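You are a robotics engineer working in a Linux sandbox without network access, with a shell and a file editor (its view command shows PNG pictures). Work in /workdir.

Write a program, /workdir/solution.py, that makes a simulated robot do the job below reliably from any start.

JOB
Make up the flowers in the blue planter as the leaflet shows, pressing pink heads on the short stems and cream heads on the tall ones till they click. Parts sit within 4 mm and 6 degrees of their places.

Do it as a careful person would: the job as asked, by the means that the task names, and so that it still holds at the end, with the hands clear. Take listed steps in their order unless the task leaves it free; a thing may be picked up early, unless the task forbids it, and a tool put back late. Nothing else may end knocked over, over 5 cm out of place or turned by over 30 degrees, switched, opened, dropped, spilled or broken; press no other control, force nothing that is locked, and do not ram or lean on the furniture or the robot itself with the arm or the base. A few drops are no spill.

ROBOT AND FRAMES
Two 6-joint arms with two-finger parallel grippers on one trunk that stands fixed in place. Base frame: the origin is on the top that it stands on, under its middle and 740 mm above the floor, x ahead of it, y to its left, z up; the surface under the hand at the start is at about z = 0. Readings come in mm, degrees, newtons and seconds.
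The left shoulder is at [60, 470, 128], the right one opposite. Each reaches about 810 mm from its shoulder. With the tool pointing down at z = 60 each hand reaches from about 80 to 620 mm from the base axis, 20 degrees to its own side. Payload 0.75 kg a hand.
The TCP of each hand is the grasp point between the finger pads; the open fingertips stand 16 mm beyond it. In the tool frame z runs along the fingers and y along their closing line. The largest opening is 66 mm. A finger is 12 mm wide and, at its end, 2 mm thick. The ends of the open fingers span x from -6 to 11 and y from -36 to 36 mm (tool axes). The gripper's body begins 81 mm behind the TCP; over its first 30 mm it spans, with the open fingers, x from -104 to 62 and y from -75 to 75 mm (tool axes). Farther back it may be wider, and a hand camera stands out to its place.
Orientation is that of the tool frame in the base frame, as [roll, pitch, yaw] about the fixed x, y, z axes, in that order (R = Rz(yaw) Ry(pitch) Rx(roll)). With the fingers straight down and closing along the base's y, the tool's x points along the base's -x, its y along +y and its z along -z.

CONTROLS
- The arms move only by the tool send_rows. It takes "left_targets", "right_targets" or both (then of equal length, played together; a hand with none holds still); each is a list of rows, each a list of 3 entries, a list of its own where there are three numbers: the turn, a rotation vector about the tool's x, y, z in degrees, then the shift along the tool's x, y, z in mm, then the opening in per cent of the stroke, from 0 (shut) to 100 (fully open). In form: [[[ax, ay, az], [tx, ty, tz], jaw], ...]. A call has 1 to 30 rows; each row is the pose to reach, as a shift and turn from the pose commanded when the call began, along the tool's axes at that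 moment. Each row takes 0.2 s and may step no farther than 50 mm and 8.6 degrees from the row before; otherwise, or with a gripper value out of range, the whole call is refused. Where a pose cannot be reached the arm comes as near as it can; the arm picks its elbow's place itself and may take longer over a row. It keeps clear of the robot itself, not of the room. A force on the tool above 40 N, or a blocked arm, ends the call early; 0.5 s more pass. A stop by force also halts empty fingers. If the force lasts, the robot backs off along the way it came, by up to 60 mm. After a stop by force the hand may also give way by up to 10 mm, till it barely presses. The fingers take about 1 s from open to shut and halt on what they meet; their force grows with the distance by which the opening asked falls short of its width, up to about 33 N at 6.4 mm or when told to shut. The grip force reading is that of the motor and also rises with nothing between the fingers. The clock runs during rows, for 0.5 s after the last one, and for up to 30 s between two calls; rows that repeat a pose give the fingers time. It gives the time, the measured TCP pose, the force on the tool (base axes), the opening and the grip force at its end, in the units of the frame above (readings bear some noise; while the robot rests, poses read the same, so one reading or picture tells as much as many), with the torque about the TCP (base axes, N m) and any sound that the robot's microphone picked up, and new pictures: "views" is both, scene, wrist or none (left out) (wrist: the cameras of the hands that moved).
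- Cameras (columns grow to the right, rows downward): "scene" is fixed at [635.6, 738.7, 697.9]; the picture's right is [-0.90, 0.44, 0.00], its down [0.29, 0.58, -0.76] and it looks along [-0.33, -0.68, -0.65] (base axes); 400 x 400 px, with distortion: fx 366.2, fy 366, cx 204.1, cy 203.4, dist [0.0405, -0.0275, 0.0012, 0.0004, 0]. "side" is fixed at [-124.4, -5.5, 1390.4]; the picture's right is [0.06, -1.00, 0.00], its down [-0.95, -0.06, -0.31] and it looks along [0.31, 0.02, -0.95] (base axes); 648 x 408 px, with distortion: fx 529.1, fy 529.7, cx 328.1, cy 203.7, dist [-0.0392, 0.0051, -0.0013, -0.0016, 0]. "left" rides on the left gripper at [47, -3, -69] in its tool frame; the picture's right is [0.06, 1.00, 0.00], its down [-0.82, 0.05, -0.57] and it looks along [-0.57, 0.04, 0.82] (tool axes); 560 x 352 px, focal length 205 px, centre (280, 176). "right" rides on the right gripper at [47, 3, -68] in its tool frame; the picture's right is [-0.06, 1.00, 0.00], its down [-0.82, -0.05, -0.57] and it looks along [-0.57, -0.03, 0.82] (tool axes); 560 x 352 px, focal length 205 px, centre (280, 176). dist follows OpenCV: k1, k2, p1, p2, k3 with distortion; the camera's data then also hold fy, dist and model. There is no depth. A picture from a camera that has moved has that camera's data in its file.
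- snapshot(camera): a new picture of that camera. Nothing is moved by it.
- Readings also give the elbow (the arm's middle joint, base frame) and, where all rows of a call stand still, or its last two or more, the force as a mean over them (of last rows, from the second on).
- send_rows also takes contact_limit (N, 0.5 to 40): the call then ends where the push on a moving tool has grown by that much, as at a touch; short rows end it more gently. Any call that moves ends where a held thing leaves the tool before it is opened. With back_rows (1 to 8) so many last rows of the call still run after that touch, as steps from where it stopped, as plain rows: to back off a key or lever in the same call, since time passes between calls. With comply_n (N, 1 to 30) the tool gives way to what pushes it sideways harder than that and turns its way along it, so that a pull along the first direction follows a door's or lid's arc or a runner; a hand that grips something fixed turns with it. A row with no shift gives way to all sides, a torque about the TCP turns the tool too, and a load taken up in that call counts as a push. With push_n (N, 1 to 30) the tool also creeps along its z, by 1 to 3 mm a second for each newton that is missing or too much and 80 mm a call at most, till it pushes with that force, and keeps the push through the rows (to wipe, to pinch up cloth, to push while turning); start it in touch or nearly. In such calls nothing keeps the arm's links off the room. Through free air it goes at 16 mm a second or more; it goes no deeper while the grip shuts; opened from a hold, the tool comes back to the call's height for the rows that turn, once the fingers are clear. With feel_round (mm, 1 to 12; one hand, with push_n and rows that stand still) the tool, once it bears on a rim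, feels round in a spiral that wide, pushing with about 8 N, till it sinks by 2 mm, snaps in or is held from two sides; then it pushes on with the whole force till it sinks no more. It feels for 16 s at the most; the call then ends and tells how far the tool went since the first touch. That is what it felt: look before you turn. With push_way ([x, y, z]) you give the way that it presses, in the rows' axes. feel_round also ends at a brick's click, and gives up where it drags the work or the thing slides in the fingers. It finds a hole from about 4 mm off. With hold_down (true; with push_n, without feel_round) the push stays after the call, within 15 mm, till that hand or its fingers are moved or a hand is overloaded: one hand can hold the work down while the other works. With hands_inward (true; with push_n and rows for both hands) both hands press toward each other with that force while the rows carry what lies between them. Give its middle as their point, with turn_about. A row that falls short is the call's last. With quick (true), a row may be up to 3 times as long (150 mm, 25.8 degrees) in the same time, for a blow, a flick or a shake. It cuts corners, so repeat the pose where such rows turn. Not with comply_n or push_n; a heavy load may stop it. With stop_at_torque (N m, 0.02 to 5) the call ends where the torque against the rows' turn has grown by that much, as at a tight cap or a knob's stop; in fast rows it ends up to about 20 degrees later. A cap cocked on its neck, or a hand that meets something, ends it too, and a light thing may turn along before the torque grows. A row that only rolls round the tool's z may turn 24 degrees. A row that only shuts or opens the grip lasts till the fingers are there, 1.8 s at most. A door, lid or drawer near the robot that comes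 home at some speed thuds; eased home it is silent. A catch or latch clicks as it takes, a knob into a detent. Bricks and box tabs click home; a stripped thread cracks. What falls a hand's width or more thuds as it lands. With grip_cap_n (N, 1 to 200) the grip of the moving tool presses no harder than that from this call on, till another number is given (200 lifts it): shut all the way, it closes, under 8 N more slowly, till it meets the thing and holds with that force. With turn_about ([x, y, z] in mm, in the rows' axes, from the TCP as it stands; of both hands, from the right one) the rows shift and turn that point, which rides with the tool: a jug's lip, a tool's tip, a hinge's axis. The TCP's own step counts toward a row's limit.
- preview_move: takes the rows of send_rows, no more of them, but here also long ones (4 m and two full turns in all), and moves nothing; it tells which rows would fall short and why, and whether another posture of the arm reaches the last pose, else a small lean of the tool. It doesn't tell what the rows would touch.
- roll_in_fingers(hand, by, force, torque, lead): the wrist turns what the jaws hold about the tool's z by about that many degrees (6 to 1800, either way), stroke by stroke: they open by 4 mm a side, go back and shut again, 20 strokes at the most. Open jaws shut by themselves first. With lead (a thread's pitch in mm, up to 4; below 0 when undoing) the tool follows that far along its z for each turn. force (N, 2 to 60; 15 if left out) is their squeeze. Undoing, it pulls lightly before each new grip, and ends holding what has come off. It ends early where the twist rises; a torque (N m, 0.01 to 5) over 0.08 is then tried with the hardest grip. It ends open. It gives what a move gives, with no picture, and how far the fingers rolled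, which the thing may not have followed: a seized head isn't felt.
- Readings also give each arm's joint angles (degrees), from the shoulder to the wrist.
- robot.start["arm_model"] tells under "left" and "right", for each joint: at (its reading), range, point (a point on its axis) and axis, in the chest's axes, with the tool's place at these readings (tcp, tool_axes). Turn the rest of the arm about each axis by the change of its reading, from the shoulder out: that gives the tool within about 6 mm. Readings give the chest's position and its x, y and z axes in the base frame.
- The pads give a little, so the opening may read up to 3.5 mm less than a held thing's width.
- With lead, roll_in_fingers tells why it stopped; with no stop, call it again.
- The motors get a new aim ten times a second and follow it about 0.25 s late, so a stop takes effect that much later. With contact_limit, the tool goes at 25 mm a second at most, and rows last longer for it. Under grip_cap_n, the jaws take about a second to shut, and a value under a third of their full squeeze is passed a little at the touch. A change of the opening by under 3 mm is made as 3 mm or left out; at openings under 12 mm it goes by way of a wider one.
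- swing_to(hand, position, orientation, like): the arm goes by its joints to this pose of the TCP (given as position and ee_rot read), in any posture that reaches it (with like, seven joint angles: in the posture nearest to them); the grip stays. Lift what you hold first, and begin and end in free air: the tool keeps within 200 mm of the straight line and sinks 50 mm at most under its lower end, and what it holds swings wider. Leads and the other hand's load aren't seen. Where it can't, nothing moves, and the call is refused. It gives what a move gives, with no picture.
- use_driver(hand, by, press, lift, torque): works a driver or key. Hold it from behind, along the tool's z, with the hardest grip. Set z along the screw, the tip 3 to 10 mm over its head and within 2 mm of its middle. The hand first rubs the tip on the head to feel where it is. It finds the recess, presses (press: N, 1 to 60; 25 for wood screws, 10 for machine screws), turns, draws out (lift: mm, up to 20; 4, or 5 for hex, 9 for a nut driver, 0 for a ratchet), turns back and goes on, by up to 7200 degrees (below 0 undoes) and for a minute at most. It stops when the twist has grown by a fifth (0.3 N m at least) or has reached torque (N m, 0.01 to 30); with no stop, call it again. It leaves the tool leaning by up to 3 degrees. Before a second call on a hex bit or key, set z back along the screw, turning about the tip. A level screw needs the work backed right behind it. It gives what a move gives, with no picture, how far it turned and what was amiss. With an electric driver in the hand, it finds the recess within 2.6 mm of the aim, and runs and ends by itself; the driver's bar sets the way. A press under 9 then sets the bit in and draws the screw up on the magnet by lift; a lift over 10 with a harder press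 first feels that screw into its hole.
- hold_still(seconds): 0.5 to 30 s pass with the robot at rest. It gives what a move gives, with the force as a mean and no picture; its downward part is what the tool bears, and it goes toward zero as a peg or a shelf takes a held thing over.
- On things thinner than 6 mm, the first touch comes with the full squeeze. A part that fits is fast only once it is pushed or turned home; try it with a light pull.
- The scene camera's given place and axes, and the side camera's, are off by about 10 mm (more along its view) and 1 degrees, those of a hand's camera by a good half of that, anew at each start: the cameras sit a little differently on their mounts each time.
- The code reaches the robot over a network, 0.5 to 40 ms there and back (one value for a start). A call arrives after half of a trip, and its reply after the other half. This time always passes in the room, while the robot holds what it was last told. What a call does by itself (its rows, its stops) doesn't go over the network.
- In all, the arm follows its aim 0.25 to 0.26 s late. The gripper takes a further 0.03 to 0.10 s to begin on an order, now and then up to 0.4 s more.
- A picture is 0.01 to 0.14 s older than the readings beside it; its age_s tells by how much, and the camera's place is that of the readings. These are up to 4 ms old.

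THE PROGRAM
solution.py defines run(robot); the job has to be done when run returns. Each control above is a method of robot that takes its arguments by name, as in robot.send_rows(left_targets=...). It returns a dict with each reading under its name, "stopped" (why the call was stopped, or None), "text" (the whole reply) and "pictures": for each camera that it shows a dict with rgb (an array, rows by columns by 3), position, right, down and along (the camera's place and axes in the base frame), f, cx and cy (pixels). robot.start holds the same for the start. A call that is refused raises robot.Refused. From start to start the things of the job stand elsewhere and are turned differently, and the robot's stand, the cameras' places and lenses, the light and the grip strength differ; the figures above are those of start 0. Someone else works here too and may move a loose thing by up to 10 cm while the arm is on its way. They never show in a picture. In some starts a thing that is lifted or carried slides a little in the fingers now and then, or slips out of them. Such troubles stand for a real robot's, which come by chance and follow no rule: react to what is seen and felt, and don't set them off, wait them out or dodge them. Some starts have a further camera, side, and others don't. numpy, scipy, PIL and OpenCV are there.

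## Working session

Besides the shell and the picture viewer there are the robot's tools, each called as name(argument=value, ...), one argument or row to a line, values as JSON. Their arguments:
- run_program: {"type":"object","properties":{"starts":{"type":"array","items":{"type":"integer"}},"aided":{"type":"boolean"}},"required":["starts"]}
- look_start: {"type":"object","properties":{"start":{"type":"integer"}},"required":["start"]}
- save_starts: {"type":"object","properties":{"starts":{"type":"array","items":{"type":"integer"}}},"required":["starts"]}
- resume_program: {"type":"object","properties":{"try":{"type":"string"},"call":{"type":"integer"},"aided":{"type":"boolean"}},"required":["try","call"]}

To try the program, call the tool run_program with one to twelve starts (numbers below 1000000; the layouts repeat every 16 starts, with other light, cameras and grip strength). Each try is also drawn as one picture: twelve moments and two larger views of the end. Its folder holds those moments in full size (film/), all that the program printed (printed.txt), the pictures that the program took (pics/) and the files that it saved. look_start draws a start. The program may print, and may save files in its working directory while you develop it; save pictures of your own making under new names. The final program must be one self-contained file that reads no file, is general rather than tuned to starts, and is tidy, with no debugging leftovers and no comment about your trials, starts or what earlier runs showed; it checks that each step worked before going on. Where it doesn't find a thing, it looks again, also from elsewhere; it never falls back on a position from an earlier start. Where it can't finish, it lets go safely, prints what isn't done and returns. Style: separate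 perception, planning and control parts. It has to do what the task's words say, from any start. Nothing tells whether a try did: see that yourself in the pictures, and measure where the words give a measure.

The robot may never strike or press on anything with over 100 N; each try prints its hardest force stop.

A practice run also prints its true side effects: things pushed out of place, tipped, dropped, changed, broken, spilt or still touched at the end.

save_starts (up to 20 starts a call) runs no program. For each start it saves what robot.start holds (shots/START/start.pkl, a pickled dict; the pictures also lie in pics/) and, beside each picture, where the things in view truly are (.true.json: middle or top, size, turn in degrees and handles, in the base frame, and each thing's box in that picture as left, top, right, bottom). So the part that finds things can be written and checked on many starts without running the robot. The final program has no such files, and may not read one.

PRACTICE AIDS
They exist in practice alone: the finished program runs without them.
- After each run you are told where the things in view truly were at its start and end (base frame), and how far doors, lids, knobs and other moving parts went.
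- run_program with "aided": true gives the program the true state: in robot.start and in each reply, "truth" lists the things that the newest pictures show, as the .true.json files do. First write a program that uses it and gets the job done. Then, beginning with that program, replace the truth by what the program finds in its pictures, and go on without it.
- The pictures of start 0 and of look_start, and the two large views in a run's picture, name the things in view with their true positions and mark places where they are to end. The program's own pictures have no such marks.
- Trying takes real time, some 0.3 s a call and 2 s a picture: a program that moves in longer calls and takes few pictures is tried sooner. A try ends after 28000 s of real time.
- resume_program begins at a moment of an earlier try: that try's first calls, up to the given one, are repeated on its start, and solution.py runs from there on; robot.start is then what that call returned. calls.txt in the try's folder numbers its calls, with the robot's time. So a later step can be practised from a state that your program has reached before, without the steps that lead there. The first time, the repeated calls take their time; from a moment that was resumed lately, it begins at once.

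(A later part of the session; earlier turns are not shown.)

```bash
cd /workdir/src; cat h_arm.py i_rig.py
```

```text
from g_plan import *
# ======================================================================================
# Control: one arm
# ======================================================================================

ROW_SHIFT, ROW_TURN, ROWS_PER_CALL = 47.0, 8.3 * DEG, 30
JOINT_STIFFNESS = np.array([145, 250, 400, 55, 113, 30]) * 1000.0


class Setback(Exception):
    """A step has not worked; where tells round which point things should be looked at again."""

    def __init__(self, text, where=None):
        super().__init__(text)
        self.where = where


def dead_band(hand, q):
    """The middle and the half width of the lead that each joint's aim needs before the joint moves."""
    _, _, wrist, tool = arm_frames(hand, q)
    reach = (0.6 * wrist[:3, 3] + 0.4 * tool[:3, 3] - shoulder(hand)) @ heading(q[0])
    return (np.array([0, -0.1 - 0.003 * reach, -0.2, 0, -0.05, 0]) * DEG,
            np.array([0.1, 0.1 + 0.0019 * abs(reach), 0.35, 0.2, 0.25, 0.2]) * DEG)


def row_cost(a, b):
    far, angle = pose_gap(a, b)
    return max(far / ROW_SHIFT, angle / ROW_TURN)


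class Arm:
    """Moves an arm along paths given in joint readings, leading its soft joints by what they lag."""

    def __init__(self, link, hand):
        self.link, self.model, self.hand = link, link.models[hand], hand
        self.jaw = 100 * min(self.opening / FULL_OPENING, 1.0)
        self.aim, self.aim_known, self.trust_lead = self.q, False, False
        self.held = None

    @property
    def q(self):
        return read_joints(self.link.reply, self.hand)

    @property
    def tool(self):
        return self.model.tool(self.q)

    @property
    def opening(self):
        return self.link.reply[self.hand + '_width']

    @property
    def force(self):
        return np.array(self.link.reply[self.hand + '_force'])

    @property
    def load(self):
        return self.held.balls() if self.held else NO_LOAD

    def solids(self):
        return self.model.solids(self.q, self.opening, self.load)

    def take_up_aim(self):
        """Where the command is not known, as after a stop, commands the pose at which the arm rests."""
        if not self.aim_known:
            aim = self.q + dead_band(self.hand, self.q)[0]
            target = forward(self.hand, aim)
            with contextlib.suppress(Setback):
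                self.link.call('swing_to', hand=self.hand, position=target[:3, 3].tolist(),
                               orientation=Rotation.from_matrix(target[:3, :3]).as_euler('xyz', True).tolist())
                self.aim, self.aim_known, self.trust_lead = aim, True, False

    def lead(self):
        """Where each joint's aim lies in its dead band (-1 to 1), and by how much beyond that band."""
        middle, half = dead_band(self.hand, self.q)
        lead = self.aim - self.q - middle
        side = np.clip(lead / half, -1, 1)
        return side, (lead - side * half) * self.trust_lead

    def aims_for(self, path):
        (side, extra), last, aims = self.lead(), self.q, []
        for q in path:
            side = np.clip(side + (q - last) / (0.05 * DEG), -1, 1)
            extra = extra * np.exp(-np.abs(q - last).max() / (60 * DEG))
            middle, half = dead_band(self.hand, q)
            aims.append(q + middle + side * half + extra)
            last = q
        return aims

    def send(self, aims, **options):
        """Sends joint aims as rows; false if the robot cut them short."""
        steps = []
        for before, after in zip([self.aim] + aims, aims):
            count = max(1, int(np.ceil(row_cost(forward(self.hand, before), forward(self.hand, after)))))
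            steps += list(np.linspace(before, after, count + 1)[1:])
        for first in range(0, len(steps), ROWS_PER_CALL):
            part = np.array(steps[first:first + ROWS_PER_CALL])
            rows = [[(turn_vector(row[:3, :3]) / DEG).tolist(), row[:3, 3].tolist(), self.jaw]
                    for row in inverse(forward(self.hand, self.aim)) @ forward(self.hand, part)]
            reply = self.link.call('send_rows', **{self.hand + '_targets': rows}, **options)
            self.aim = part[-1]
            if reply['stopped'] or any('out of reach' in key for key in reply):
                self.aim, self.aim_known = self.q, False
                return False
        return True

    def follow(self, path, **options):
        """One row for each of the path's postures."""
        self.take_up_aim()
        done = self.send(self.aims_for(path), **options)
        self.trust_lead = True
        return done

    def travel(self, corners, pace=0.85):
        """Goes through the postures on straight joint lines, easing in and out of each."""
        path = []
        for a, b in zip([self.q] + list(corners), corners):
            fine = np.linspace(a, b, 25)
            tools = forward(self.hand, fine)
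            reached = np.cumsum([0] + [max(row_cost(*pair), np.abs(b - a).max() / (240 * DEG), 1e-6)
                                       for pair in zip(tools, tools[1:])])
            count = int(np.ceil(reached[-1] / pace)) + 2
            speed = np.minimum(1, 0.35 * np.minimum(np.arange(1, count + 1), np.arange(count, 0, -1)))
            at = np.cumsum(speed) / speed.sum() * reached[-1]
            path += list(np.stack([np.interp(at, reached, joint) for joint in fine.T], 1))
        return self.follow(path)

    def go_straight(self, target, step=12.0, **options):
        """Moves the tool on a straight line by step mm a row; false if that can't be done."""
        path = self.model.joints(pose_line(self.tool, target, step), self.q[4] < 0)
        if not np.all(np.abs(np.diff(np.vstack([self.q, path]), axis=0)) < 30 * DEG):
            return False
        return self.follow(path, **options)

    def nudge(self, shift):
        """Shifts the aim a little."""
        self.take_up_aim()
        return self.send([joints_for(self.hand, shifted(forward(self.hand, self.aim), shift), self.aim[4] < 0)])

    def take_up_slack(self, way):
        """Leads the shoulder and the elbow most of the way through their dead bands, so as to go off along a way."""
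        self.take_up_aim()
        q = self.q
        change = joints_for(self.hand, shifted(forward(self.hand, q), way), q[4] < 0) - q
        toward = np.sign(change) * (np.abs(change) > 0.02 * DEG) * [0, 1, 1, 0, 0, 0]
        slack = toward * np.maximum(0.6 - toward * self.lead()[0], 0) * dead_band(self.hand, q)[1]
        if np.abs(slack).max() > 0.15 * DEG:
            self.send([self.aim + slack])

    def creep(self, point, goal, way, step=3.0, resistance=8.0):
        """Brings a point of the tool frame to a goal along a way, by steps that also take out the sideways error.

        False if it is held up, that is, if it stays where it is while the push grows by more than the resistance.
        """
        self.take_up_slack(way)
        first = -self.force @ way
        most, reached = first + resistance + 4, (goal - carry(self.tool, point)) @ way
        for _ in range(40):
            miss, push = goal - carry(self.tool, point), -self.force @ way
            ahead = miss @ way
            log('      creep', miss, self.force)  # dev
            if ahead < 0.5:
                return True
            if ahead < reached - 0.6 * step:
                most, reached = min(push, first + 10) + resistance, ahead
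            if push > most or not self.nudge(0.6 * (miss - ahead * way) + min(ahead + 0.3, step) * way):
                break
        return False

    def lean(self, force):
        """Adds to the joints' aims what it takes for the tool to press by so much more without giving way."""
        q = self.q
        slope = (forward(self.hand, q + 1e-5 * np.eye(6))[:, :3, 3] - forward(self.hand, q)[:3, 3]) / 1e-5
        return self.send([self.aim + slope @ force / JOINT_STIFFNESS] * 2)

    def relax(self):
        """Takes back the joints' lead, so that the tool presses on nothing."""
        self.take_up_aim()
        self.send([self.q + dead_band(self.hand, self.q)[0]] * 2)

    def grip(self, opening):
        """Sets the fingers to an opening in mm; 0 shuts them with full force."""
        self.take_up_aim()
        self.jaw = float(np.clip(100 * opening / FULL_OPENING, 0, 100))
        self.send([self.aim] * 3)

    def push_down(self, force, **options):
        """Lets the tool creep downward until it presses with the force."""
        self.take_up_aim()
        way = forward(self.hand, self.aim)[:3, :3].T @ -UP
        self.send([self.aim] * 3, push_n=force, push_way=way.tolist(), **options)
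        self.aim, self.aim_known = self.q, False

    def look(self):
        return View(self.link.models, self.hand, self.link.picture(self.hand))


class Link:
    """The robot, with its latest readings and a count of the clicks that it has heard."""

    def __init__(self, robot):
        self.robot, self.reply, self.clicks = robot, robot.start, 0
        self.models = {hand: ArmModel(hand, robot.start) for hand in SIDE}

    def call(self, name, **arguments):
        try:
            self.reply = getattr(self.robot, name)(**arguments)
        except self.robot.Refused as refusal:
            raise Setback(f'the robot refused a move: {refusal}') from None
        self.clicks += any(word in str(self.reply.get('heard')) for word in ('snap', 'click'))
        return self.reply

    def picture(self, camera):
        self.reply = {**self.reply, **self.robot.snapshot(camera=camera)}
        return self.reply
from h_arm import *
# ======================================================================================
# Control: both arms in the room, and looking about with their cameras
# ======================================================================================

# Postures (of the left arm) from which the cameras see all of the table, high above anything on it.
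SURVEY = np.array([
    [-33, -39, 112, 15, 78, 120], [-68, -16, 92, 25, 77, 121], [-69, 3, 71, 41, 101, 97], [-32, 14, 58, -24, 87, 78],
    [4, 7, 60, 2, 97, 81], [14, -25, 97, 3, 101, 124], [35, -40, 113, -35, 89, 15], [15, -26, 109, -45, 100, -69],
    [46, -24, 108, -47, 92, -111], [98, -23, 108, -43, 101, -85], [65, -16, 102, -40, 76, -107],
    [36, -2, 86, -37, 79, -91], [-22, 25, 51, -50, 99, -78], [-23, 9, 74, -44, 82, -123],
    [-57, -24, 105, -39, 70, -106], [-96, -29, 100, 22, 94, -93], [-112, -34, 111, 40, 92, -70]]) * DEG
RAISE = np.array([0, -14, 4, 0, 0, 0]) * DEG


class Rig:
    """Both arms, and what is known of the room."""

    def __init__(self, robot):
        self.link = Link(robot)
        self.arms = {hand: Arm(self.link, hand) for hand in SIDE}
        self.room = self.planner = None
        self.chance = np.random.default_rng(0)

    @property
    def holder(self):
        return next((arm for arm in self.arms.values() if arm.held), None)

    def other(self, arm):
        return self.arms[OTHER[arm.hand]]

    def check_hold(self, arm):
        """Raises a setback if the arm has lost what it held."""
        if arm.held:
            least, most = HELD_WIDTH[family(arm.held.kind)]
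            if not least < arm.opening < most:
                lost, arm.held = Thing(arm.held.kind, arm.tool @ arm.held.frame), None
                raise Setback(f'the {lost.kind} is not in the fingers', lost.middle)

    def expect(self, arm, done, text):
        self.check_hold(arm)
        if not done:
            raise Setback(f'the {arm.hand} arm was held up {text}')

    def route(self, arm, goal):
        """The corners of a free way to a posture, if need be through the parked one; None if there is none."""
        upright = arm.held.axis if arm.held and arm.held.kind == 'block' else None
        space = self.planner.space(arm.hand, (), self.other(arm).solids())
        way = functools.partial(space.route, opening=arm.opening, load=arm.load, upright=upright)
        corners, parked = way(arm.q, goal), mirrored(arm.hand, PARK)
        if corners is None and not np.allclose(goal, parked):
            onward = way(parked, goal)
            out = onward and way(arm.q, parked)
            corners = out and out + onward
        return corners

    def move(self, arm, goal, corners=None):
        """Takes an arm to a posture by a free way."""
        if np.abs(arm.q - goal).max() > 1.5 * DEG:
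            corners = corners or self.route(arm, goal)
            if corners is None:
                raise Setback(f'the {arm.hand} arm has no free way')
            log('move', arm.hand, (np.array(corners) / DEG).round().astype(int).tolist())  # dev
            self.expect(arm, arm.travel(corners, 0.6 if arm.held else 0.85), 'on its way')
            log('   off', (arm.q - goal) / DEG)  # dev

    def slide(self, arm, tool, step=12.0):
        """Takes the tool to a pose on a straight line."""
        self.expect(arm, arm.go_straight(tool, step), 'on a straight move')

    def park(self, arm):
        self.move(arm, mirrored(arm.hand, PARK))

    def screens(self, skip=(), arms=()):
        """What may hide something from a camera."""
        return (self.room.TRUNK + [solid for thing in self.room.things if thing not in skip for solid in thing.solids()]
                + [solid for arm in arms for solid in arm.model.solids(arm.q, arm.opening)])

    def turn_to(self, arm, sight):
        """Brings a free hand to where its camera has this sight; false if there is no such place."""
        other = self.other(arm)
        screens = self.screens(sight.skip, [other]) + self.room.sheets
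        for posture in self.planner.viewpoints(arm.hand, sight, screens, other.solids(), arm.q):
            corners = self.route(arm, posture)
            if corners:
                if arm.opening < FULL_OPENING - 4:
                    arm.grip(FULL_OPENING)
                self.move(arm, posture, corners)
                log('viewpoint', arm.hand, (carry(arm.tool, arm.model.mount[:3, 3]) - sight.points.mean(0)).round())  # dev
                return True
        return False

    def sweep(self, jitter):
        """Pictures from all the survey postures, each moved at random by about so many degrees."""
        views = []
        for arm in self.arms.values():
            if not arm.held:
                arm.grip(FULL_OPENING)
                for posture in SURVEY:
                    change = self.chance.normal(size=6) * jitter * DEG * [1, 0, 0, 1, 1, 2]
                    self.expect(arm, arm.travel([mirrored(arm.hand, posture + change)]), 'while looking about')
                    views.append(arm.look())
                self.expect(arm, arm.travel([mirrored(arm.hand, PARK)]), 'while looking about')
        return views

    def first_survey(self):
        """Calibrates the arms by the pictures of a sweep, and finds the room and the parts in them."""
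        for arm in self.arms.values():
            self.expect(arm, arm.travel([arm.q + RAISE]), 'while rising')
        for arm in self.arms.values():
            self.expect(arm, arm.travel([mirrored(arm.hand, PARK)]), 'while rising')
        views = self.sweep(0)
        if not Calibration(list(self.link.models.values()), views).fit():
            views += self.sweep(3)
            if not Calibration(list(self.link.models.values()), views).fit():
                raise Setback('the cameras could not be calibrated')
        for hand, model in self.link.models.items():
            model.table_colour = measure_table_colour([view for view in views if view.hand == hand])
        self.room = Room(views)
        self.room.take_in(views, WORK_LOW, WORK_HIGH)
        self.level_on_table(views)
        self.room.mark_out()
        self.planner = Planner(self.link.models, self.room)

    def level_on_table(self, views):
        """Makes the table the level zero, going by the block, whose height is known."""
        for block in self.room.of_kind('block'):
            height = fit_thing(block, views, 3).frame[2, 3]
            log('table at', height)  # dev
            if block.axis[2] > 0.999 and abs(height) < 8:
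                for model in self.link.models.values():
                    model.footing = shifted(model.footing, -height * UP)
                for thing in self.room.things:
                    thing.frame = shifted(thing.frame, -height * UP)
                    thing.settled()

    def take_in(self, views, low, high):
        self.room.take_in(views, low, high, [arm.held.kind for arm in self.arms.values() if arm.held])
        self.room.mark_out()

    def survey(self):
        """Looks over all of the table again."""
        for arm in self.arms.values():
            self.park(arm)
        self.take_in(self.sweep(3), WORK_LOW, WORK_HIGH)

    def views_of(self, sight, most):
        """Pictures from several sides, taken by the free hands, the nearer one first."""
        views, target, slopes = [], sight.points.mean(0), np.array(sight.slopes)
        for arm in self.arms.values():
            self.park(arm)
        for arm in sorted(self.arms.values(), key=lambda arm: norm(shoulder(arm.hand) - target)):
            for change in (0, -20, 15, -10)[:most // 2 + 1]:
                sight.slopes = slopes + change
                if not arm.held and len(views) < most and self.turn_to(arm, sight):
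                    views.append(arm.look())
                    sight.used.append(views[-1].eye)
            self.park(arm)
        return views

    def look_around(self, point, radius=150.0):
        """Looks from several sides at what lies round a point; false if there are too few places to do so from."""
        centre, reach = np.r_[point[:2], 30], np.array([radius, radius, 1e3])
        points = centre + np.vstack([0 * UP, radius / 2 * heading(np.arange(4) * np.pi / 2)])
        views = self.views_of(Sight(points, (270, 330, 400, 480), (60, 48, 72)), 6)
        if len(views) >= 3:
            self.take_in(views, np.maximum(centre - reach, WORK_LOW), np.minimum(centre + reach, WORK_HIGH))
        log('found', [(t.kind, t.middle.round(), t.axis.round(2)) for t in self.room.things if norm(t.middle - centre) < radius * 1.4 and not t.fitted])  # dev
        return len(views) >= 3
```

```bash
cd /workdir/src; cat j_skills.py
```

```text
from i_rig import *
# ======================================================================================
# Control: handling the parts
# ======================================================================================

ROD_DEPTH = 25.0
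# By family of parts: the ranges and slopes from which to watch one go in, and the spots to be seen round its seat.
WATCH = {'block': ((250, 300, 380, 480), (22, 32, 42), np.array([[x, 0, 5] for x in (-130, -60, 60, 130)])),
         'head': ((135, 165, 210, 280, 380), (10, 2, 20, 32), np.outer([-6, 0, 6, 14], UP)),
         **dict.fromkeys(('sprig', 'stem'), ((165, 200, 260, 340, 450), (33, 24, 45), np.outer([1, 12, 30, 55], UP)))}
# How well (mm) the seat has to be measured before a part is led in.
AIM_WITHIN = {'block': 1.3, 'sprig': 1.2, 'stem': 1.2, 'head': 0.7}


def backed(tool, by):
    return shifted(tool, -by * tool[:3, 2])


def has_slipped(held, grip):
    """Whether a held part sits so differently from a planned grip that the plan no longer holds."""
    slide = carry(inverse(held.frame), GRIP_POINT) - carry(grip.tool, GRIP_POINT)
    return abs(slide[2]) > 6 or held.axis @ grip.tool[2, :3] < np.cos(10 * DEG)


class Place:
    """Where a part belongs: on a base, at a seat given in the base's frame, sunk in by a depth."""

    def __init__(self, kind, base, seat, depth):
        self.kind, self.base, self.seat, self.depth = kind, base, np.array(seat, float), depth

    @property
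    def frame(self):
        return self.base.frame @ pose(self.seat - self.depth * UP)

    def goal(self):
        """A rod is let go part way in, and slides home by itself; the block had better not be turned round."""
        early = self.depth - ROD_DEPTH if self.base.kind == 'block' else 0
        return Goal(shifted(self.frame, early * UP) @ spins_for(self.kind), True,
                    np.array([0, 4]) if self.kind == 'block' else 0)

    def holds(self, part):
        """Whether a part is believed to be in this place."""
        return part.kind == self.kind and part.axis[2] > 0.99 and norm(part.at(0) - self.frame[:3, 3]) < 6

    def settle(self, part):
        """Takes it that a part is in this place."""
        part.frame = laid_level(self.frame, pose(self.frame[:3, 3], part.frame[:3, :3]))
        part.fitted = True
        return part


class Skills:
    """Picks parts up, hands them over, puts them down and fits them; a step that fails raises a setback."""

    def __init__(self, rig):
        self.rig = rig

    @property
    def room(self):
        return self.rig.room

    @contextlib.contextmanager
    def way_out(self, arm, opening, tool=None):
        """After a setback at close quarters, a hand that holds nothing opens and goes back to a pose."""
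        tool = arm.tool if tool is None else tool
        try:
            yield
        except Setback:
            if not arm.held:
                arm.grip(opening)
                arm.go_straight(tool, 8)
            raise

    def confirm(self, thing, views, reach):
        """Refines where a loose thing is; raises a setback if it isn't there."""
        fit = fit_thing(thing, views, reach, 1.0, self.rig.screens([thing]))
        log('confirm', thing.kind, round(fit.agreement, 2), len(fit.hits), fit.moved[:3], fit.moved[3:] / DEG)  # dev
        show('confirm', *[(view, fit.frame, fit) for view in views])  # dev
        if fit.agreement < LEAST_AGREEMENT:
            raise Setback(f'the {thing.kind} is not where it was', thing.middle)
        thing.frame = fit.frame
        thing.settled()

    @staticmethod
    def close_on(arm, thing, grasp, where=None):
        """Moves in the last bit and shuts the fingers."""
        arm.creep(np.zeros(3), grasp[:3, 3], grasp[:3, 2])
        if (grasp[:3, 3] - arm.tool[:3, 3]) @ grasp[:3, 2] > 4:
            raise Setback(f'the fingers did not get round the {thing.kind}', where)
        part = inverse(arm.tool) @ thing.frame
        arm.grip(0)
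        least, most = HELD_WIDTH[family(thing.kind)]
        log('closed', arm.opening, arm.link.reply[arm.hand + '_finger_force'], between_pads(thing.kind, part)[:3, 3], between_pads(thing.kind, part)[:3, 2])  # dev
        if not least < arm.opening < most:
            raise Setback(f'the fingers did not shut on the {thing.kind}', where)
        arm.held = Thing(thing.kind, between_pads(thing.kind, part))

    def pick(self, thing, motion):
        rig, arm = self.rig, self.rig.arms[motion.hand]
        rig.park(rig.other(arm))
        rig.move(arm, motion.postures[0])
        views = [arm.look()]
        self.confirm(thing, views, 7)
        arm.grip(motion.opening)
        with self.way_out(arm, motion.opening):
            for back in (30, 9):
                motion = rig.planner.adjusted_pick(thing, motion)
                grasp = arm.model.tool(motion.postures[AT_PART])
                if motion.cost > WORST_COST or pose_gap(grasp, arm.tool)[1] > 35 * DEG:
                    raise Setback(f'the {thing.kind} lies otherwise than it seemed')
                rig.slide(arm, backed(grasp, back), 8)
                views.append(arm.look())
                self.confirm(thing, views[-1:] if back < 20 else views, 3)
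            self.close_on(arm, thing, grasp, thing.middle)
            self.room.things.remove(thing)
            lifted = arm.go_straight(shifted(arm.tool, PICK_WAY[-1][1] * UP), 8)
            rig.check_hold(arm)
            if not lifted:
                self.let_go(arm)
                raise Setback(f'the {thing.kind} could not be lifted', thing.middle)

    def let_go(self, arm):
        """Opens the fingers; gives the part as it was let go."""
        part, arm.held = Thing(arm.held.kind, arm.tool @ arm.held.frame), None
        arm.grip(OPENING[family(part.kind)][1])
        self.room.things.append(part)
        return part

    @staticmethod
    def draw_back(arm):
        arm.go_straight(backed(arm.tool, PLACE_WAY[-1][0]), 8)

    def hand_over(self, give, take):
        rig = self.rig
        giver, taker = rig.arms[give.hand], rig.arms[take.hand]
        rig.park(taker)
        rig.move(giver, give.postures[-1])
        taker.grip(take.opening)
        rig.move(taker, take.postures[0])
        seen = Thing(giver.held.kind, giver.held.frame)
        with self.way_out(taker, take.opening):
            for back in (30, 9):
                view = taker.look()
                rig.check_hold(giver)
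                fit = find_held(seen, giver.hand, view, rig.screens((), [giver]), False)
                if fit is None:
                    raise Setback(f'the {seen.kind} is not to be seen in the fingers')
                log('handover', round(fit.agreement, 2), len(fit.hits), fit.moved[:3], fit.moved[3:] / DEG)  # dev
                show('handover', (view, giver.tool @ fit.frame, fit))  # dev
                seen.frame, giver.held.frame = fit.frame, between_pads(seen.kind, fit.frame)
                if has_slipped(giver.held, give.grip):
                    raise Setback(f'the {seen.kind} has slipped in the fingers')
                part = Thing(seen.kind, giver.tool @ fit.frame)
                grasps = part.frame @ spins_for(part.kind, 2) @ take.grip.tool
                grasp = min(grasps, key=lambda tool: pose_gap(tool, taker.tool)[1])
                rig.slide(taker, backed(grasp, back), 8)
            self.close_on(taker, part, grasp)
        giver.held = None
        giver.grip(give.opening)
        giver.go_straight(backed(giver.tool, HANDOVER_WAY[0][0]), 8)
        rig.check_hold(taker)
        rig.park(giver)

    def put_down(self, motion):
        """Sets the held part down on the table."""
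        rig, arm = self.rig, self.rig.arms[motion.hand]
        rig.park(rig.other(arm))
        rig.move(arm, motion.postures[0])
        down = arm.model.tool(motion.postures[AT_PART])
        with self.way_out(arm, motion.opening):
            rig.slide(arm, shifted(down, 12 * UP), 8)
        arm.creep(np.zeros(3), down[:3, 3] - 2 * UP, -UP, 2.0, 4.0)
        self.let_go(arm).settled()
        self.draw_back(arm)

    def lower_and_release(self, arm):
        """Lets the held part down where the hand is, for want of a better way to be rid of it."""
        start, (centres, radii) = arm.tool, arm.model.balls(arm.q, arm.opening, arm.load)
        arm.go_straight(shifted(start, -(centres[:, 2] - radii - 4).min() * UP), 5, contact_limit=15)
        self.let_go(arm)
        arm.go_straight(start, 8)

    def fit(self, place, motion):
        """Brings the held part to its place and fits it there; gives the part."""
        rig, arm = self.rig, self.rig.arms[motion.hand]
        watcher = rig.other(arm)
        rig.park(watcher)
        rig.move(arm, motion.postures[0])
        level, home = arm.tool[2, 3], True
        try:
            gauge = self.line_up(arm, watcher, place, motion.grip)
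            if place.kind == 'block':
                self.seat_block(arm, place, gauge)
            elif 'head' in place.kind:
                home = self.press_head(arm, watcher, place, gauge)
            else:
                self.insert_rod(arm, gauge)
        except Setback:
            if arm.held:
                arm.go_straight(shifted(arm.tool, max(level - arm.tool[2, 3], 0) * UP), 6)
            else:
                arm.grip(motion.opening)
                self.draw_back(arm)
            raise
        part = place.settle(self.let_go(arm))
        part.home = home
        self.draw_back(arm)
        return part

    def measure(self, arm, watcher, place, gauge):
        """Takes a picture into the gauge; gives which of 'part' and 'base' it failed to show."""
        view, screens = watcher.look(), self.rig.screens([place.base], [arm])
        self.rig.check_hold(arm)
        part = find_held(gauge.part, arm.hand, view, screens + gauge.base.solids(), True)
        held = Thing(place.kind, arm.tool @ (part or gauge.part).frame)
        base = find_base(gauge.base, place.seat, view, screens + held.solids())
        log('gauge', *[fit and (round(fit.agreement, 2), len(fit.hits), round(fit.end_seen(end), 2)) for fit, end in ((part, 0), (base, place.seat[2]))])  # dev
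        show('gauge', (view, held.frame, part or Fit(SHAPES[place.kind], held.frame, [], [1] * 6)), (view, (base or gauge.base).frame, base or Fit(SHAPES[place.base.kind], held.frame, [], [1] * 6)))  # dev
        if part and base:
            gauge.add(view.eye, part, base)
            arm.held.frame = between_pads(place.kind, part.frame)
        return [name for name, fit in (('part', part), ('base', base)) if not fit]

    def line_up(self, arm, watcher, place, grip):
        """Brings the part's foot just above its seat, watched from two sides by the other hand's camera."""
        rig, gauge, unseen = self.rig, Gauge(arm.held, place.base, place.seat), []
        ranges, slopes, spots = WATCH[family(place.kind)]
        seat, spots = carry(place.base.frame, place.seat), carry(place.base.frame, place.seat + spots)
        green = [solid for thing in self.room.things if thing is not place.base
                 and family(thing.kind) in ('sprig', 'stem') for solid in thing.solids()]
        sight = Sight(spots, ranges, slopes, [place.base], green * (place.kind != 'block'))
        if place.kind == 'block':
            sight.used.append(carry(place.base.frame, 300 * EX))
        for _ in range(5):
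            first = gauge.last is None
            sight.points = np.vstack([spots] + [carry(arm.tool, arm.held.at(5))] * first)
            if not rig.turn_to(watcher, sight):
                break
            eye, missing = carry(watcher.tool, watcher.model.mount[:3, 3]), self.measure(arm, watcher, place, gauge)
            if missing:
                unseen += missing
                sight.useless.append(eye)
                if first and unseen.count('base') > 1:
                    break
                continue
            sight.used = [eye] + sight.used * (not first)
            if has_slipped(arm.held, grip):
                raise Setback(f'the {place.kind} has slipped in the fingers')
            if first:
                rig.slide(arm, gauge.over_seat(arm.tool, 24), 8)
                rig.slide(arm, gauge.over_seat(arm.tool, 14), 5)
                if 'head' in place.kind:
                    self.measure(arm, watcher, place, gauge)
            elif gauge.spread < AIM_WITHIN[family(place.kind)]:
                break
        if gauge.last is None and 'base' in unseen:
            raise Setback(f'the {place.base.kind} is not where it was', seat)
        if gauge.spread > 2 * AIM_WITHIN[family(place.kind)]:
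            raise Setback(f'the {place.kind} and its place cannot be seen well')
        drift = (carry(gauge.base.frame, place.seat) - seat) * [0.4, 0.4, 0]
        self.room.move_arrangement(place.base, shifted(place.base.frame, drift))
        rig.slide(arm, gauge.over_seat(arm.tool, 10), 4)
        return gauge

    def find_opening(self, arm, gauge, depth, resistance):
        """Lowers the foot so far into its seat; where it lands on the rim, feels round for the opening."""
        arm.creep(gauge.foot, gauge.goal + 2.5 * UP, -UP, 2.5)
        arm.creep(gauge.foot, gauge.goal - depth * UP, -UP, 1.5, resistance)
        if gauge.depth(arm.tool) < depth - 2:
            log('feeling at', gauge.depth(arm.tool), gauge.goal - carry(arm.tool, gauge.foot))  # dev
            above = gauge.goal + (1.5 - gauge.depth(arm.tool)) * UP
            self.rig.slide(arm, shifted(arm.tool, above + 3 * UP - carry(arm.tool, gauge.foot)), 2)
            arm.creep(gauge.foot, above, -UP, 1.5, resistance)
            arm.push_down(5, feel_round=5)
        self.rig.check_hold(arm)

    def sink(self, arm, gauge, depth, least):
        """Lowers a part that has entered its seat straight down to a depth, of which it has to reach the least."""
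        to_go = depth - gauge.depth(arm.tool)
        if to_go < -4:
            self.rig.slide(arm, shifted(arm.tool, -to_go * UP), 5)
        elif gauge.depth(arm.tool) > 3.5:
            arm.creep(gauge.foot, carry(arm.tool, gauge.foot) - to_go * UP, -UP, 4.5, 8.0)
        log('depth', gauge.depth(arm.tool))  # dev
        self.rig.check_hold(arm)
        if gauge.depth(arm.tool) < least:
            raise Setback(f'the {arm.held.kind} did not go into its place')

    def seat_block(self, arm, place, gauge):
        self.find_opening(arm, gauge, 8, 6.0)
        self.sink(arm, gauge, place.depth + 3, place.depth - 4)

    def insert_rod(self, arm, gauge):
        self.find_opening(arm, gauge, 5, 4.0)
        self.sink(arm, gauge, ROD_DEPTH, ROD_DEPTH - 6)

    def press(self, arm, gauge, least):
        """Presses the head ever harder; true at its click. Gives up if it is held up above the least depth."""
        link, free = self.rig.link, arm.force[2]
        clicks = link.clicks
        arm.creep(gauge.foot, gauge.goal - 2.5 * UP, -UP, 1.2, 4.0)
        for _ in range(18):
            log('      press', round(arm.force[2] - free, 1), round(gauge.depth(arm.tool), 1))  # dev
            if link.clicks > clicks or arm.force[2] - free > 9 and gauge.depth(arm.tool) < least:
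                break
            if not arm.lean(-(4 if arm.force[2] < 34 else 14) * UP):
                break
        return link.clicks > clicks

    def press_head(self, arm, watcher, place, gauge):
        """Presses the head onto its stem; true if it clicked, false if it is on but did not."""
        arm.creep(gauge.foot, gauge.goal + 4.5 * UP, -UP, 2.0)
        self.measure(arm, watcher, place, gauge)
        clicked = self.press(arm, gauge, 1.6)
        if not clicked:
            arm.relax()
            self.rig.slide(arm, shifted(arm.tool, (gauge.depth(arm.tool) + 12) * UP), 4)
            # Unless the stem's tip shows in its place again, the stem has come up with the head.
            if self.measure(arm, watcher, place, gauge) == ['base']:
                clicked = self.press(arm, gauge, -np.inf)
        entered = clicked or gauge.depth(arm.tool) > 3
        arm.relax()
        if not entered:
            self.rig.check_hold(arm)
            raise Setback(f'the {place.kind} missed its stem')
        return clicked

    def check_fitted(self, part, watcher):
        """Looks whether a part sits in its place, from a second side if the first doesn't bear that out."""
        rig = self.rig
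        screens = rig.screens([part], [rig.other(watcher)])
        view = watcher.look()
        verdicts = [shows_part(view, part, screens)]
        spot = part.at(min(60, LENGTH[part.kind] / 2 + 15))
        sight = Sight(spot[None], (200, 260, 340, 450), (30, 15, 45), [part])
        sight.useless.append(view.eye)
        if not verdicts[0] and rig.turn_to(watcher, sight):
            verdicts.append(shows_part(watcher.look(), part, screens))
        return any(verdicts) or False not in verdicts
```

```bash
cd /workdir/src; cat k_job.py
```

```text
from j_skills import *
# ======================================================================================
# The job, in the leaflet's order
# ======================================================================================

STEPS = [(kind, hole) for kind, holes in (
    ('block', [None]), ('sprig', [0, 2, 4, 6]), ('short stem', [1, 3, 5]), ('pink head', [1, 3, 5]),
    ('tall stem', [7, 8, 9, 10]), ('cream head', [7, 8, 9, 10])) for hole in holes]
MOST_SETBACKS, MOST_SETBACKS_IN_ALL = 10, 70
# Setbacks, and what pictures without the expected content may cause in the numerical work.
FAULTS = (Setback, ArithmeticError, LookupError, ValueError, cv2.error)
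SEARCH_SPOTS = np.array([[x, y, 0] for x in (230, 500) for y in (0, 270, -270, 540)], float)


class Missing(Setback):
    """A part that is needed is not known to be anywhere."""

    def __init__(self, kind):
        super().__init__(f'no loose {kind} is in sight')
        self.kind = kind


class Job:
    def __init__(self, robot):
        self.rig = Rig(robot)
        self.skills = Skills(self.rig)
        self.done, self.searched_in_vain, self.setbacks = {}, [], 0

    def loose(self, kind):
        return [thing for thing in self.rig.room.of_kind(kind) if not thing.fitted]

    def place_of(self, kind, hole):
        """Where a part belongs; None if what it goes into or onto has not been fitted."""
        if kind == 'block':
            if not self.loose('planter'):
                raise Missing('planter')
            planter = self.loose('planter')[0]
            for block in self.loose('block'):
                planter.frame = laid_level(planter.frame, pose(planter.at(0), block.frame[:3, :3]))
            return Place(kind, planter, PLANTER_RIM * UP, PLANTER_RIM - PLANTER_FLOOR)
        if 'head' in kind:
            stem = self.done.get(('short stem' if kind == 'pink head' else 'tall stem', hole))
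            return stem and Place(kind, stem, LENGTH[stem.kind] * UP, PEG_LENGTH)
        block = self.done.get(('block', None))
        return block and Place(kind, block, HOLES[hole] + BLOCK_SIZE[2] * UP, BLOCK_SIZE[2])

    def in_the_way(self, place):
        """Loose parts that lie in or on the planter, or on the block that is to go into it."""
        boxes = [Solid(box.frame @ pose(LENGTH[box.kind] * UP), [*size[:2] / 2, 14]) for box, size in
                 [(place.base, PLANTER_SIZE - 6)] + [(block, BLOCK_SIZE - 6) for block in self.loose('block')]]
        boxes += [Solid(place.base.frame @ pose(25 * UP), BLOCK_SIZE / 2)]
        return [thing for thing in self.rig.room.things if thing.kind not in ('planter', 'block')
                and (clearance(boxes, thing.balls()[:, :3], 30) - thing.balls()[:, 3]).min() < 0]

    def choose(self, things, goal):
        """The thing that gets to the goal best, and how."""
        planner, options = self.rig.planner, []
        picks = {thing: planner.all_picks(thing) for thing in things}
        for plan in [planner.transfer] * bool(goal) + [planner.best_transfer]:
            options += [(thing, plan(thing, goal, picks[thing])) for thing in things if picks[thing]]
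            options = [option for option in options if option[1]]
            if any(transfer.cost < GOOD_COST + 3 for _, transfer in options):
                break
        return min(options, key=lambda option: option[1].cost, default=(None, None))

    @contextlib.contextmanager
    def trying(self, *motions):
        """Has the motions shunned from now on if they end in a setback."""
        try:
            yield
        except Setback:
            self.rig.planner.shun(*motions)
            raise

    def fetch(self, place):
        """Picks up a part for a place, or first one that is in the block's way."""
        blocking = self.in_the_way(place) if place.kind == 'block' else []
        things = blocking or self.loose(place.kind)
        if not things:
            raise Missing(place.kind)
        thing, transfer = self.choose(things, None if blocking else place.goal())
        if thing is None:
            thing = things[self.rig.chance.integers(len(things))]
            raise Setback(f'no way to take a {thing.kind} was found', thing.middle)
        log('PICK', thing.kind, thing.middle.round(), transfer.pick.hand, round(transfer.pick.cost, 1), round(transfer.cost, 1), 'handover' * bool(transfer.handover), 'relay' * (not transfer.goal.fitted))  # dev
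        with self.trying(transfer.pick):
            self.skills.pick(thing, transfer.pick)

    def bring(self, arm, place):
        """Takes the held part a step toward a place, or to the table if it isn't for that; gives it once fitted."""
        held, skills = arm.held, self.skills
        holding = Motion(arm.hand, Grip(held.kind, inverse(held.frame)), arm.opening, None, 0.0)
        goal = place.goal() if place and held.kind == place.kind else None
        transfer = self.rig.planner.best_transfer(held, goal, [holding])
        if transfer is None:
            raise Setback(f'no way to go on with the {held.kind} was found')
        log('HOLD', held.kind, arm.hand, round(transfer.cost, 1), 'handover' * bool(transfer.handover), 'relay' * (not transfer.goal.fitted))  # dev
        with self.trying(*transfer.handover or [transfer.place]):
            if transfer.handover:
                return skills.hand_over(*transfer.handover)
            if not transfer.goal.fitted:
                return skills.put_down(transfer.place)
            part = skills.fit(place, transfer.place)
        with contextlib.suppress(Setback):
            part.fitted = skills.check_fitted(part, self.rig.other(arm))
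        if not part.fitted:
            self.rig.room.things.remove(part)
            raise Setback(f'the {part.kind} is not to be seen in its place', part.middle)
        return part

    def advance(self, place):
        """Takes the next step toward filling a place; gives the part once it is fitted."""
        for thing in self.loose(place.kind):
            if place.holds(thing) and 'head' not in place.kind:
                return place.settle(thing)
        return self.bring(self.rig.holder, place) if self.rig.holder else self.fetch(place)

    def search(self, kind):
        """Looks for a part, first over all of the table, then from nearer by, spot by spot; false if in vain."""
        if self.searched_in_vain.count(kind) < 2:
            self.rig.survey()
            for spot in SEARCH_SPOTS:
                if not self.loose(kind):
                    self.rig.look_around(spot)
            self.searched_in_vain += [kind] * (not self.loose(kind))
        return bool(self.loose(kind))

    def recover(self, setback):
        """Looks again at where a setback happened; false if there is no use in going on."""
        rig = self.rig
        for arm in rig.arms.values():
            if not arm.held and arm.opening < 15:
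                arm.grip(25)
        if isinstance(setback, Missing):
            return self.search(setback.kind)
        if setback.where is not None and not rig.look_around(setback.where):
            rig.survey()
        return True

    def fill(self, kind, hole):
        """Fits one part, trying again after setbacks; gives the part, or None if it has to give up."""
        self.rig.planner.shunned.clear()
        most, trouble = min(self.setbacks + MOST_SETBACKS, MOST_SETBACKS_IN_ALL), None
        for _ in range(4 * MOST_SETBACKS):
            if self.setbacks >= most:
                break
            try:
                setback, trouble = trouble, None
                if setback and not self.recover(setback):
                    break
                place = self.place_of(kind, hole)
                part = place and self.advance(place)
                if part or not place:
                    return part
            except FAULTS as fault:
                print(f'{kind}: {fault}')
                log('SETBACK', fault if isinstance(fault, Setback) else 'CRASH ' + __import__('traceback').format_exc())  # dev
                self.setbacks, trouble = self.setbacks + 1, fault if isinstance(fault, Setback) else None
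        return None

    def fill_all(self):
        for step in STEPS:
            if not self.done.get(step):
                log('STEP', *step, job=self)  # dev
                self.done[step] = self.fill(*step)

    def clear_hands(self):
        """Puts down what is still held, and parks both arms."""
        rig = self.rig
        for _ in range(4):
            if rig.holder:
                with contextlib.suppress(*FAULTS):
                    self.bring(rig.holder, None)
        if rig.holder:
            with contextlib.suppress(Setback):
                self.skills.lower_and_release(rig.holder)
        for arm in 2 * list(rig.arms.values()):
            with contextlib.suppress(Setback):
                rig.park(arm)

    def inspect(self):
        """Looks at the arrangement from several sides, and forgets the parts that are seen not to be in it."""
        rig, block = self.rig, self.done.get(('block', None))
        if not block:
            return
        points = carry(block.frame, [[x, 0, z] for x in (-105, 105) for z in (60, 190)])
        views = rig.views_of(Sight(points, (330, 400, 480), (35, 25, 45), rig.room.arrangement()), 3)
        lost = []
        for step, part in self.done.items():
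            verdicts = [shows_part(view, part, rig.screens([part])) for view in views if part]
            if not any(verdicts) and verdicts.count(False) > 1:
                lost.append(step)
        log('INSPECT', lost)  # dev
        for step in lost:
            print(f'{step[0]}: it is no longer to be seen in its place')
            rig.room.things.remove(self.done.pop(step))
        if lost:
            rig.look_around(block.middle, 200)

    def report(self):
        """Prints what isn't done."""
        faults = []
        for kind, hole in STEPS:
            part, name = self.done.get((kind, hole)), kind if hole is None else f'{kind} at hole {hole + 1}'
            if not part or not part.home:
                faults.append(f'{name} ({"pressed on, but no click was heard" if part else "not fitted"})')
        print('Not done: ' + ', '.join(faults) if faults else 'The arrangement is made up.')

    def run(self):
        try:
            if self.rig.planner is None:
                self.rig.first_survey()
            self.fill_all()
            self.clear_hands()
            log('STEP', 'inspect', job=self)  # dev
            self.inspect()
            self.fill_all()
        except FAULTS as fault:
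            print(f'Giving up: {fault}')
            log('CRASH', __import__('traceback').format_exc())  # dev
        if self.rig.planner:
            self.clear_hands()
        self.report()


def run(robot):
    Job(robot).run()
```

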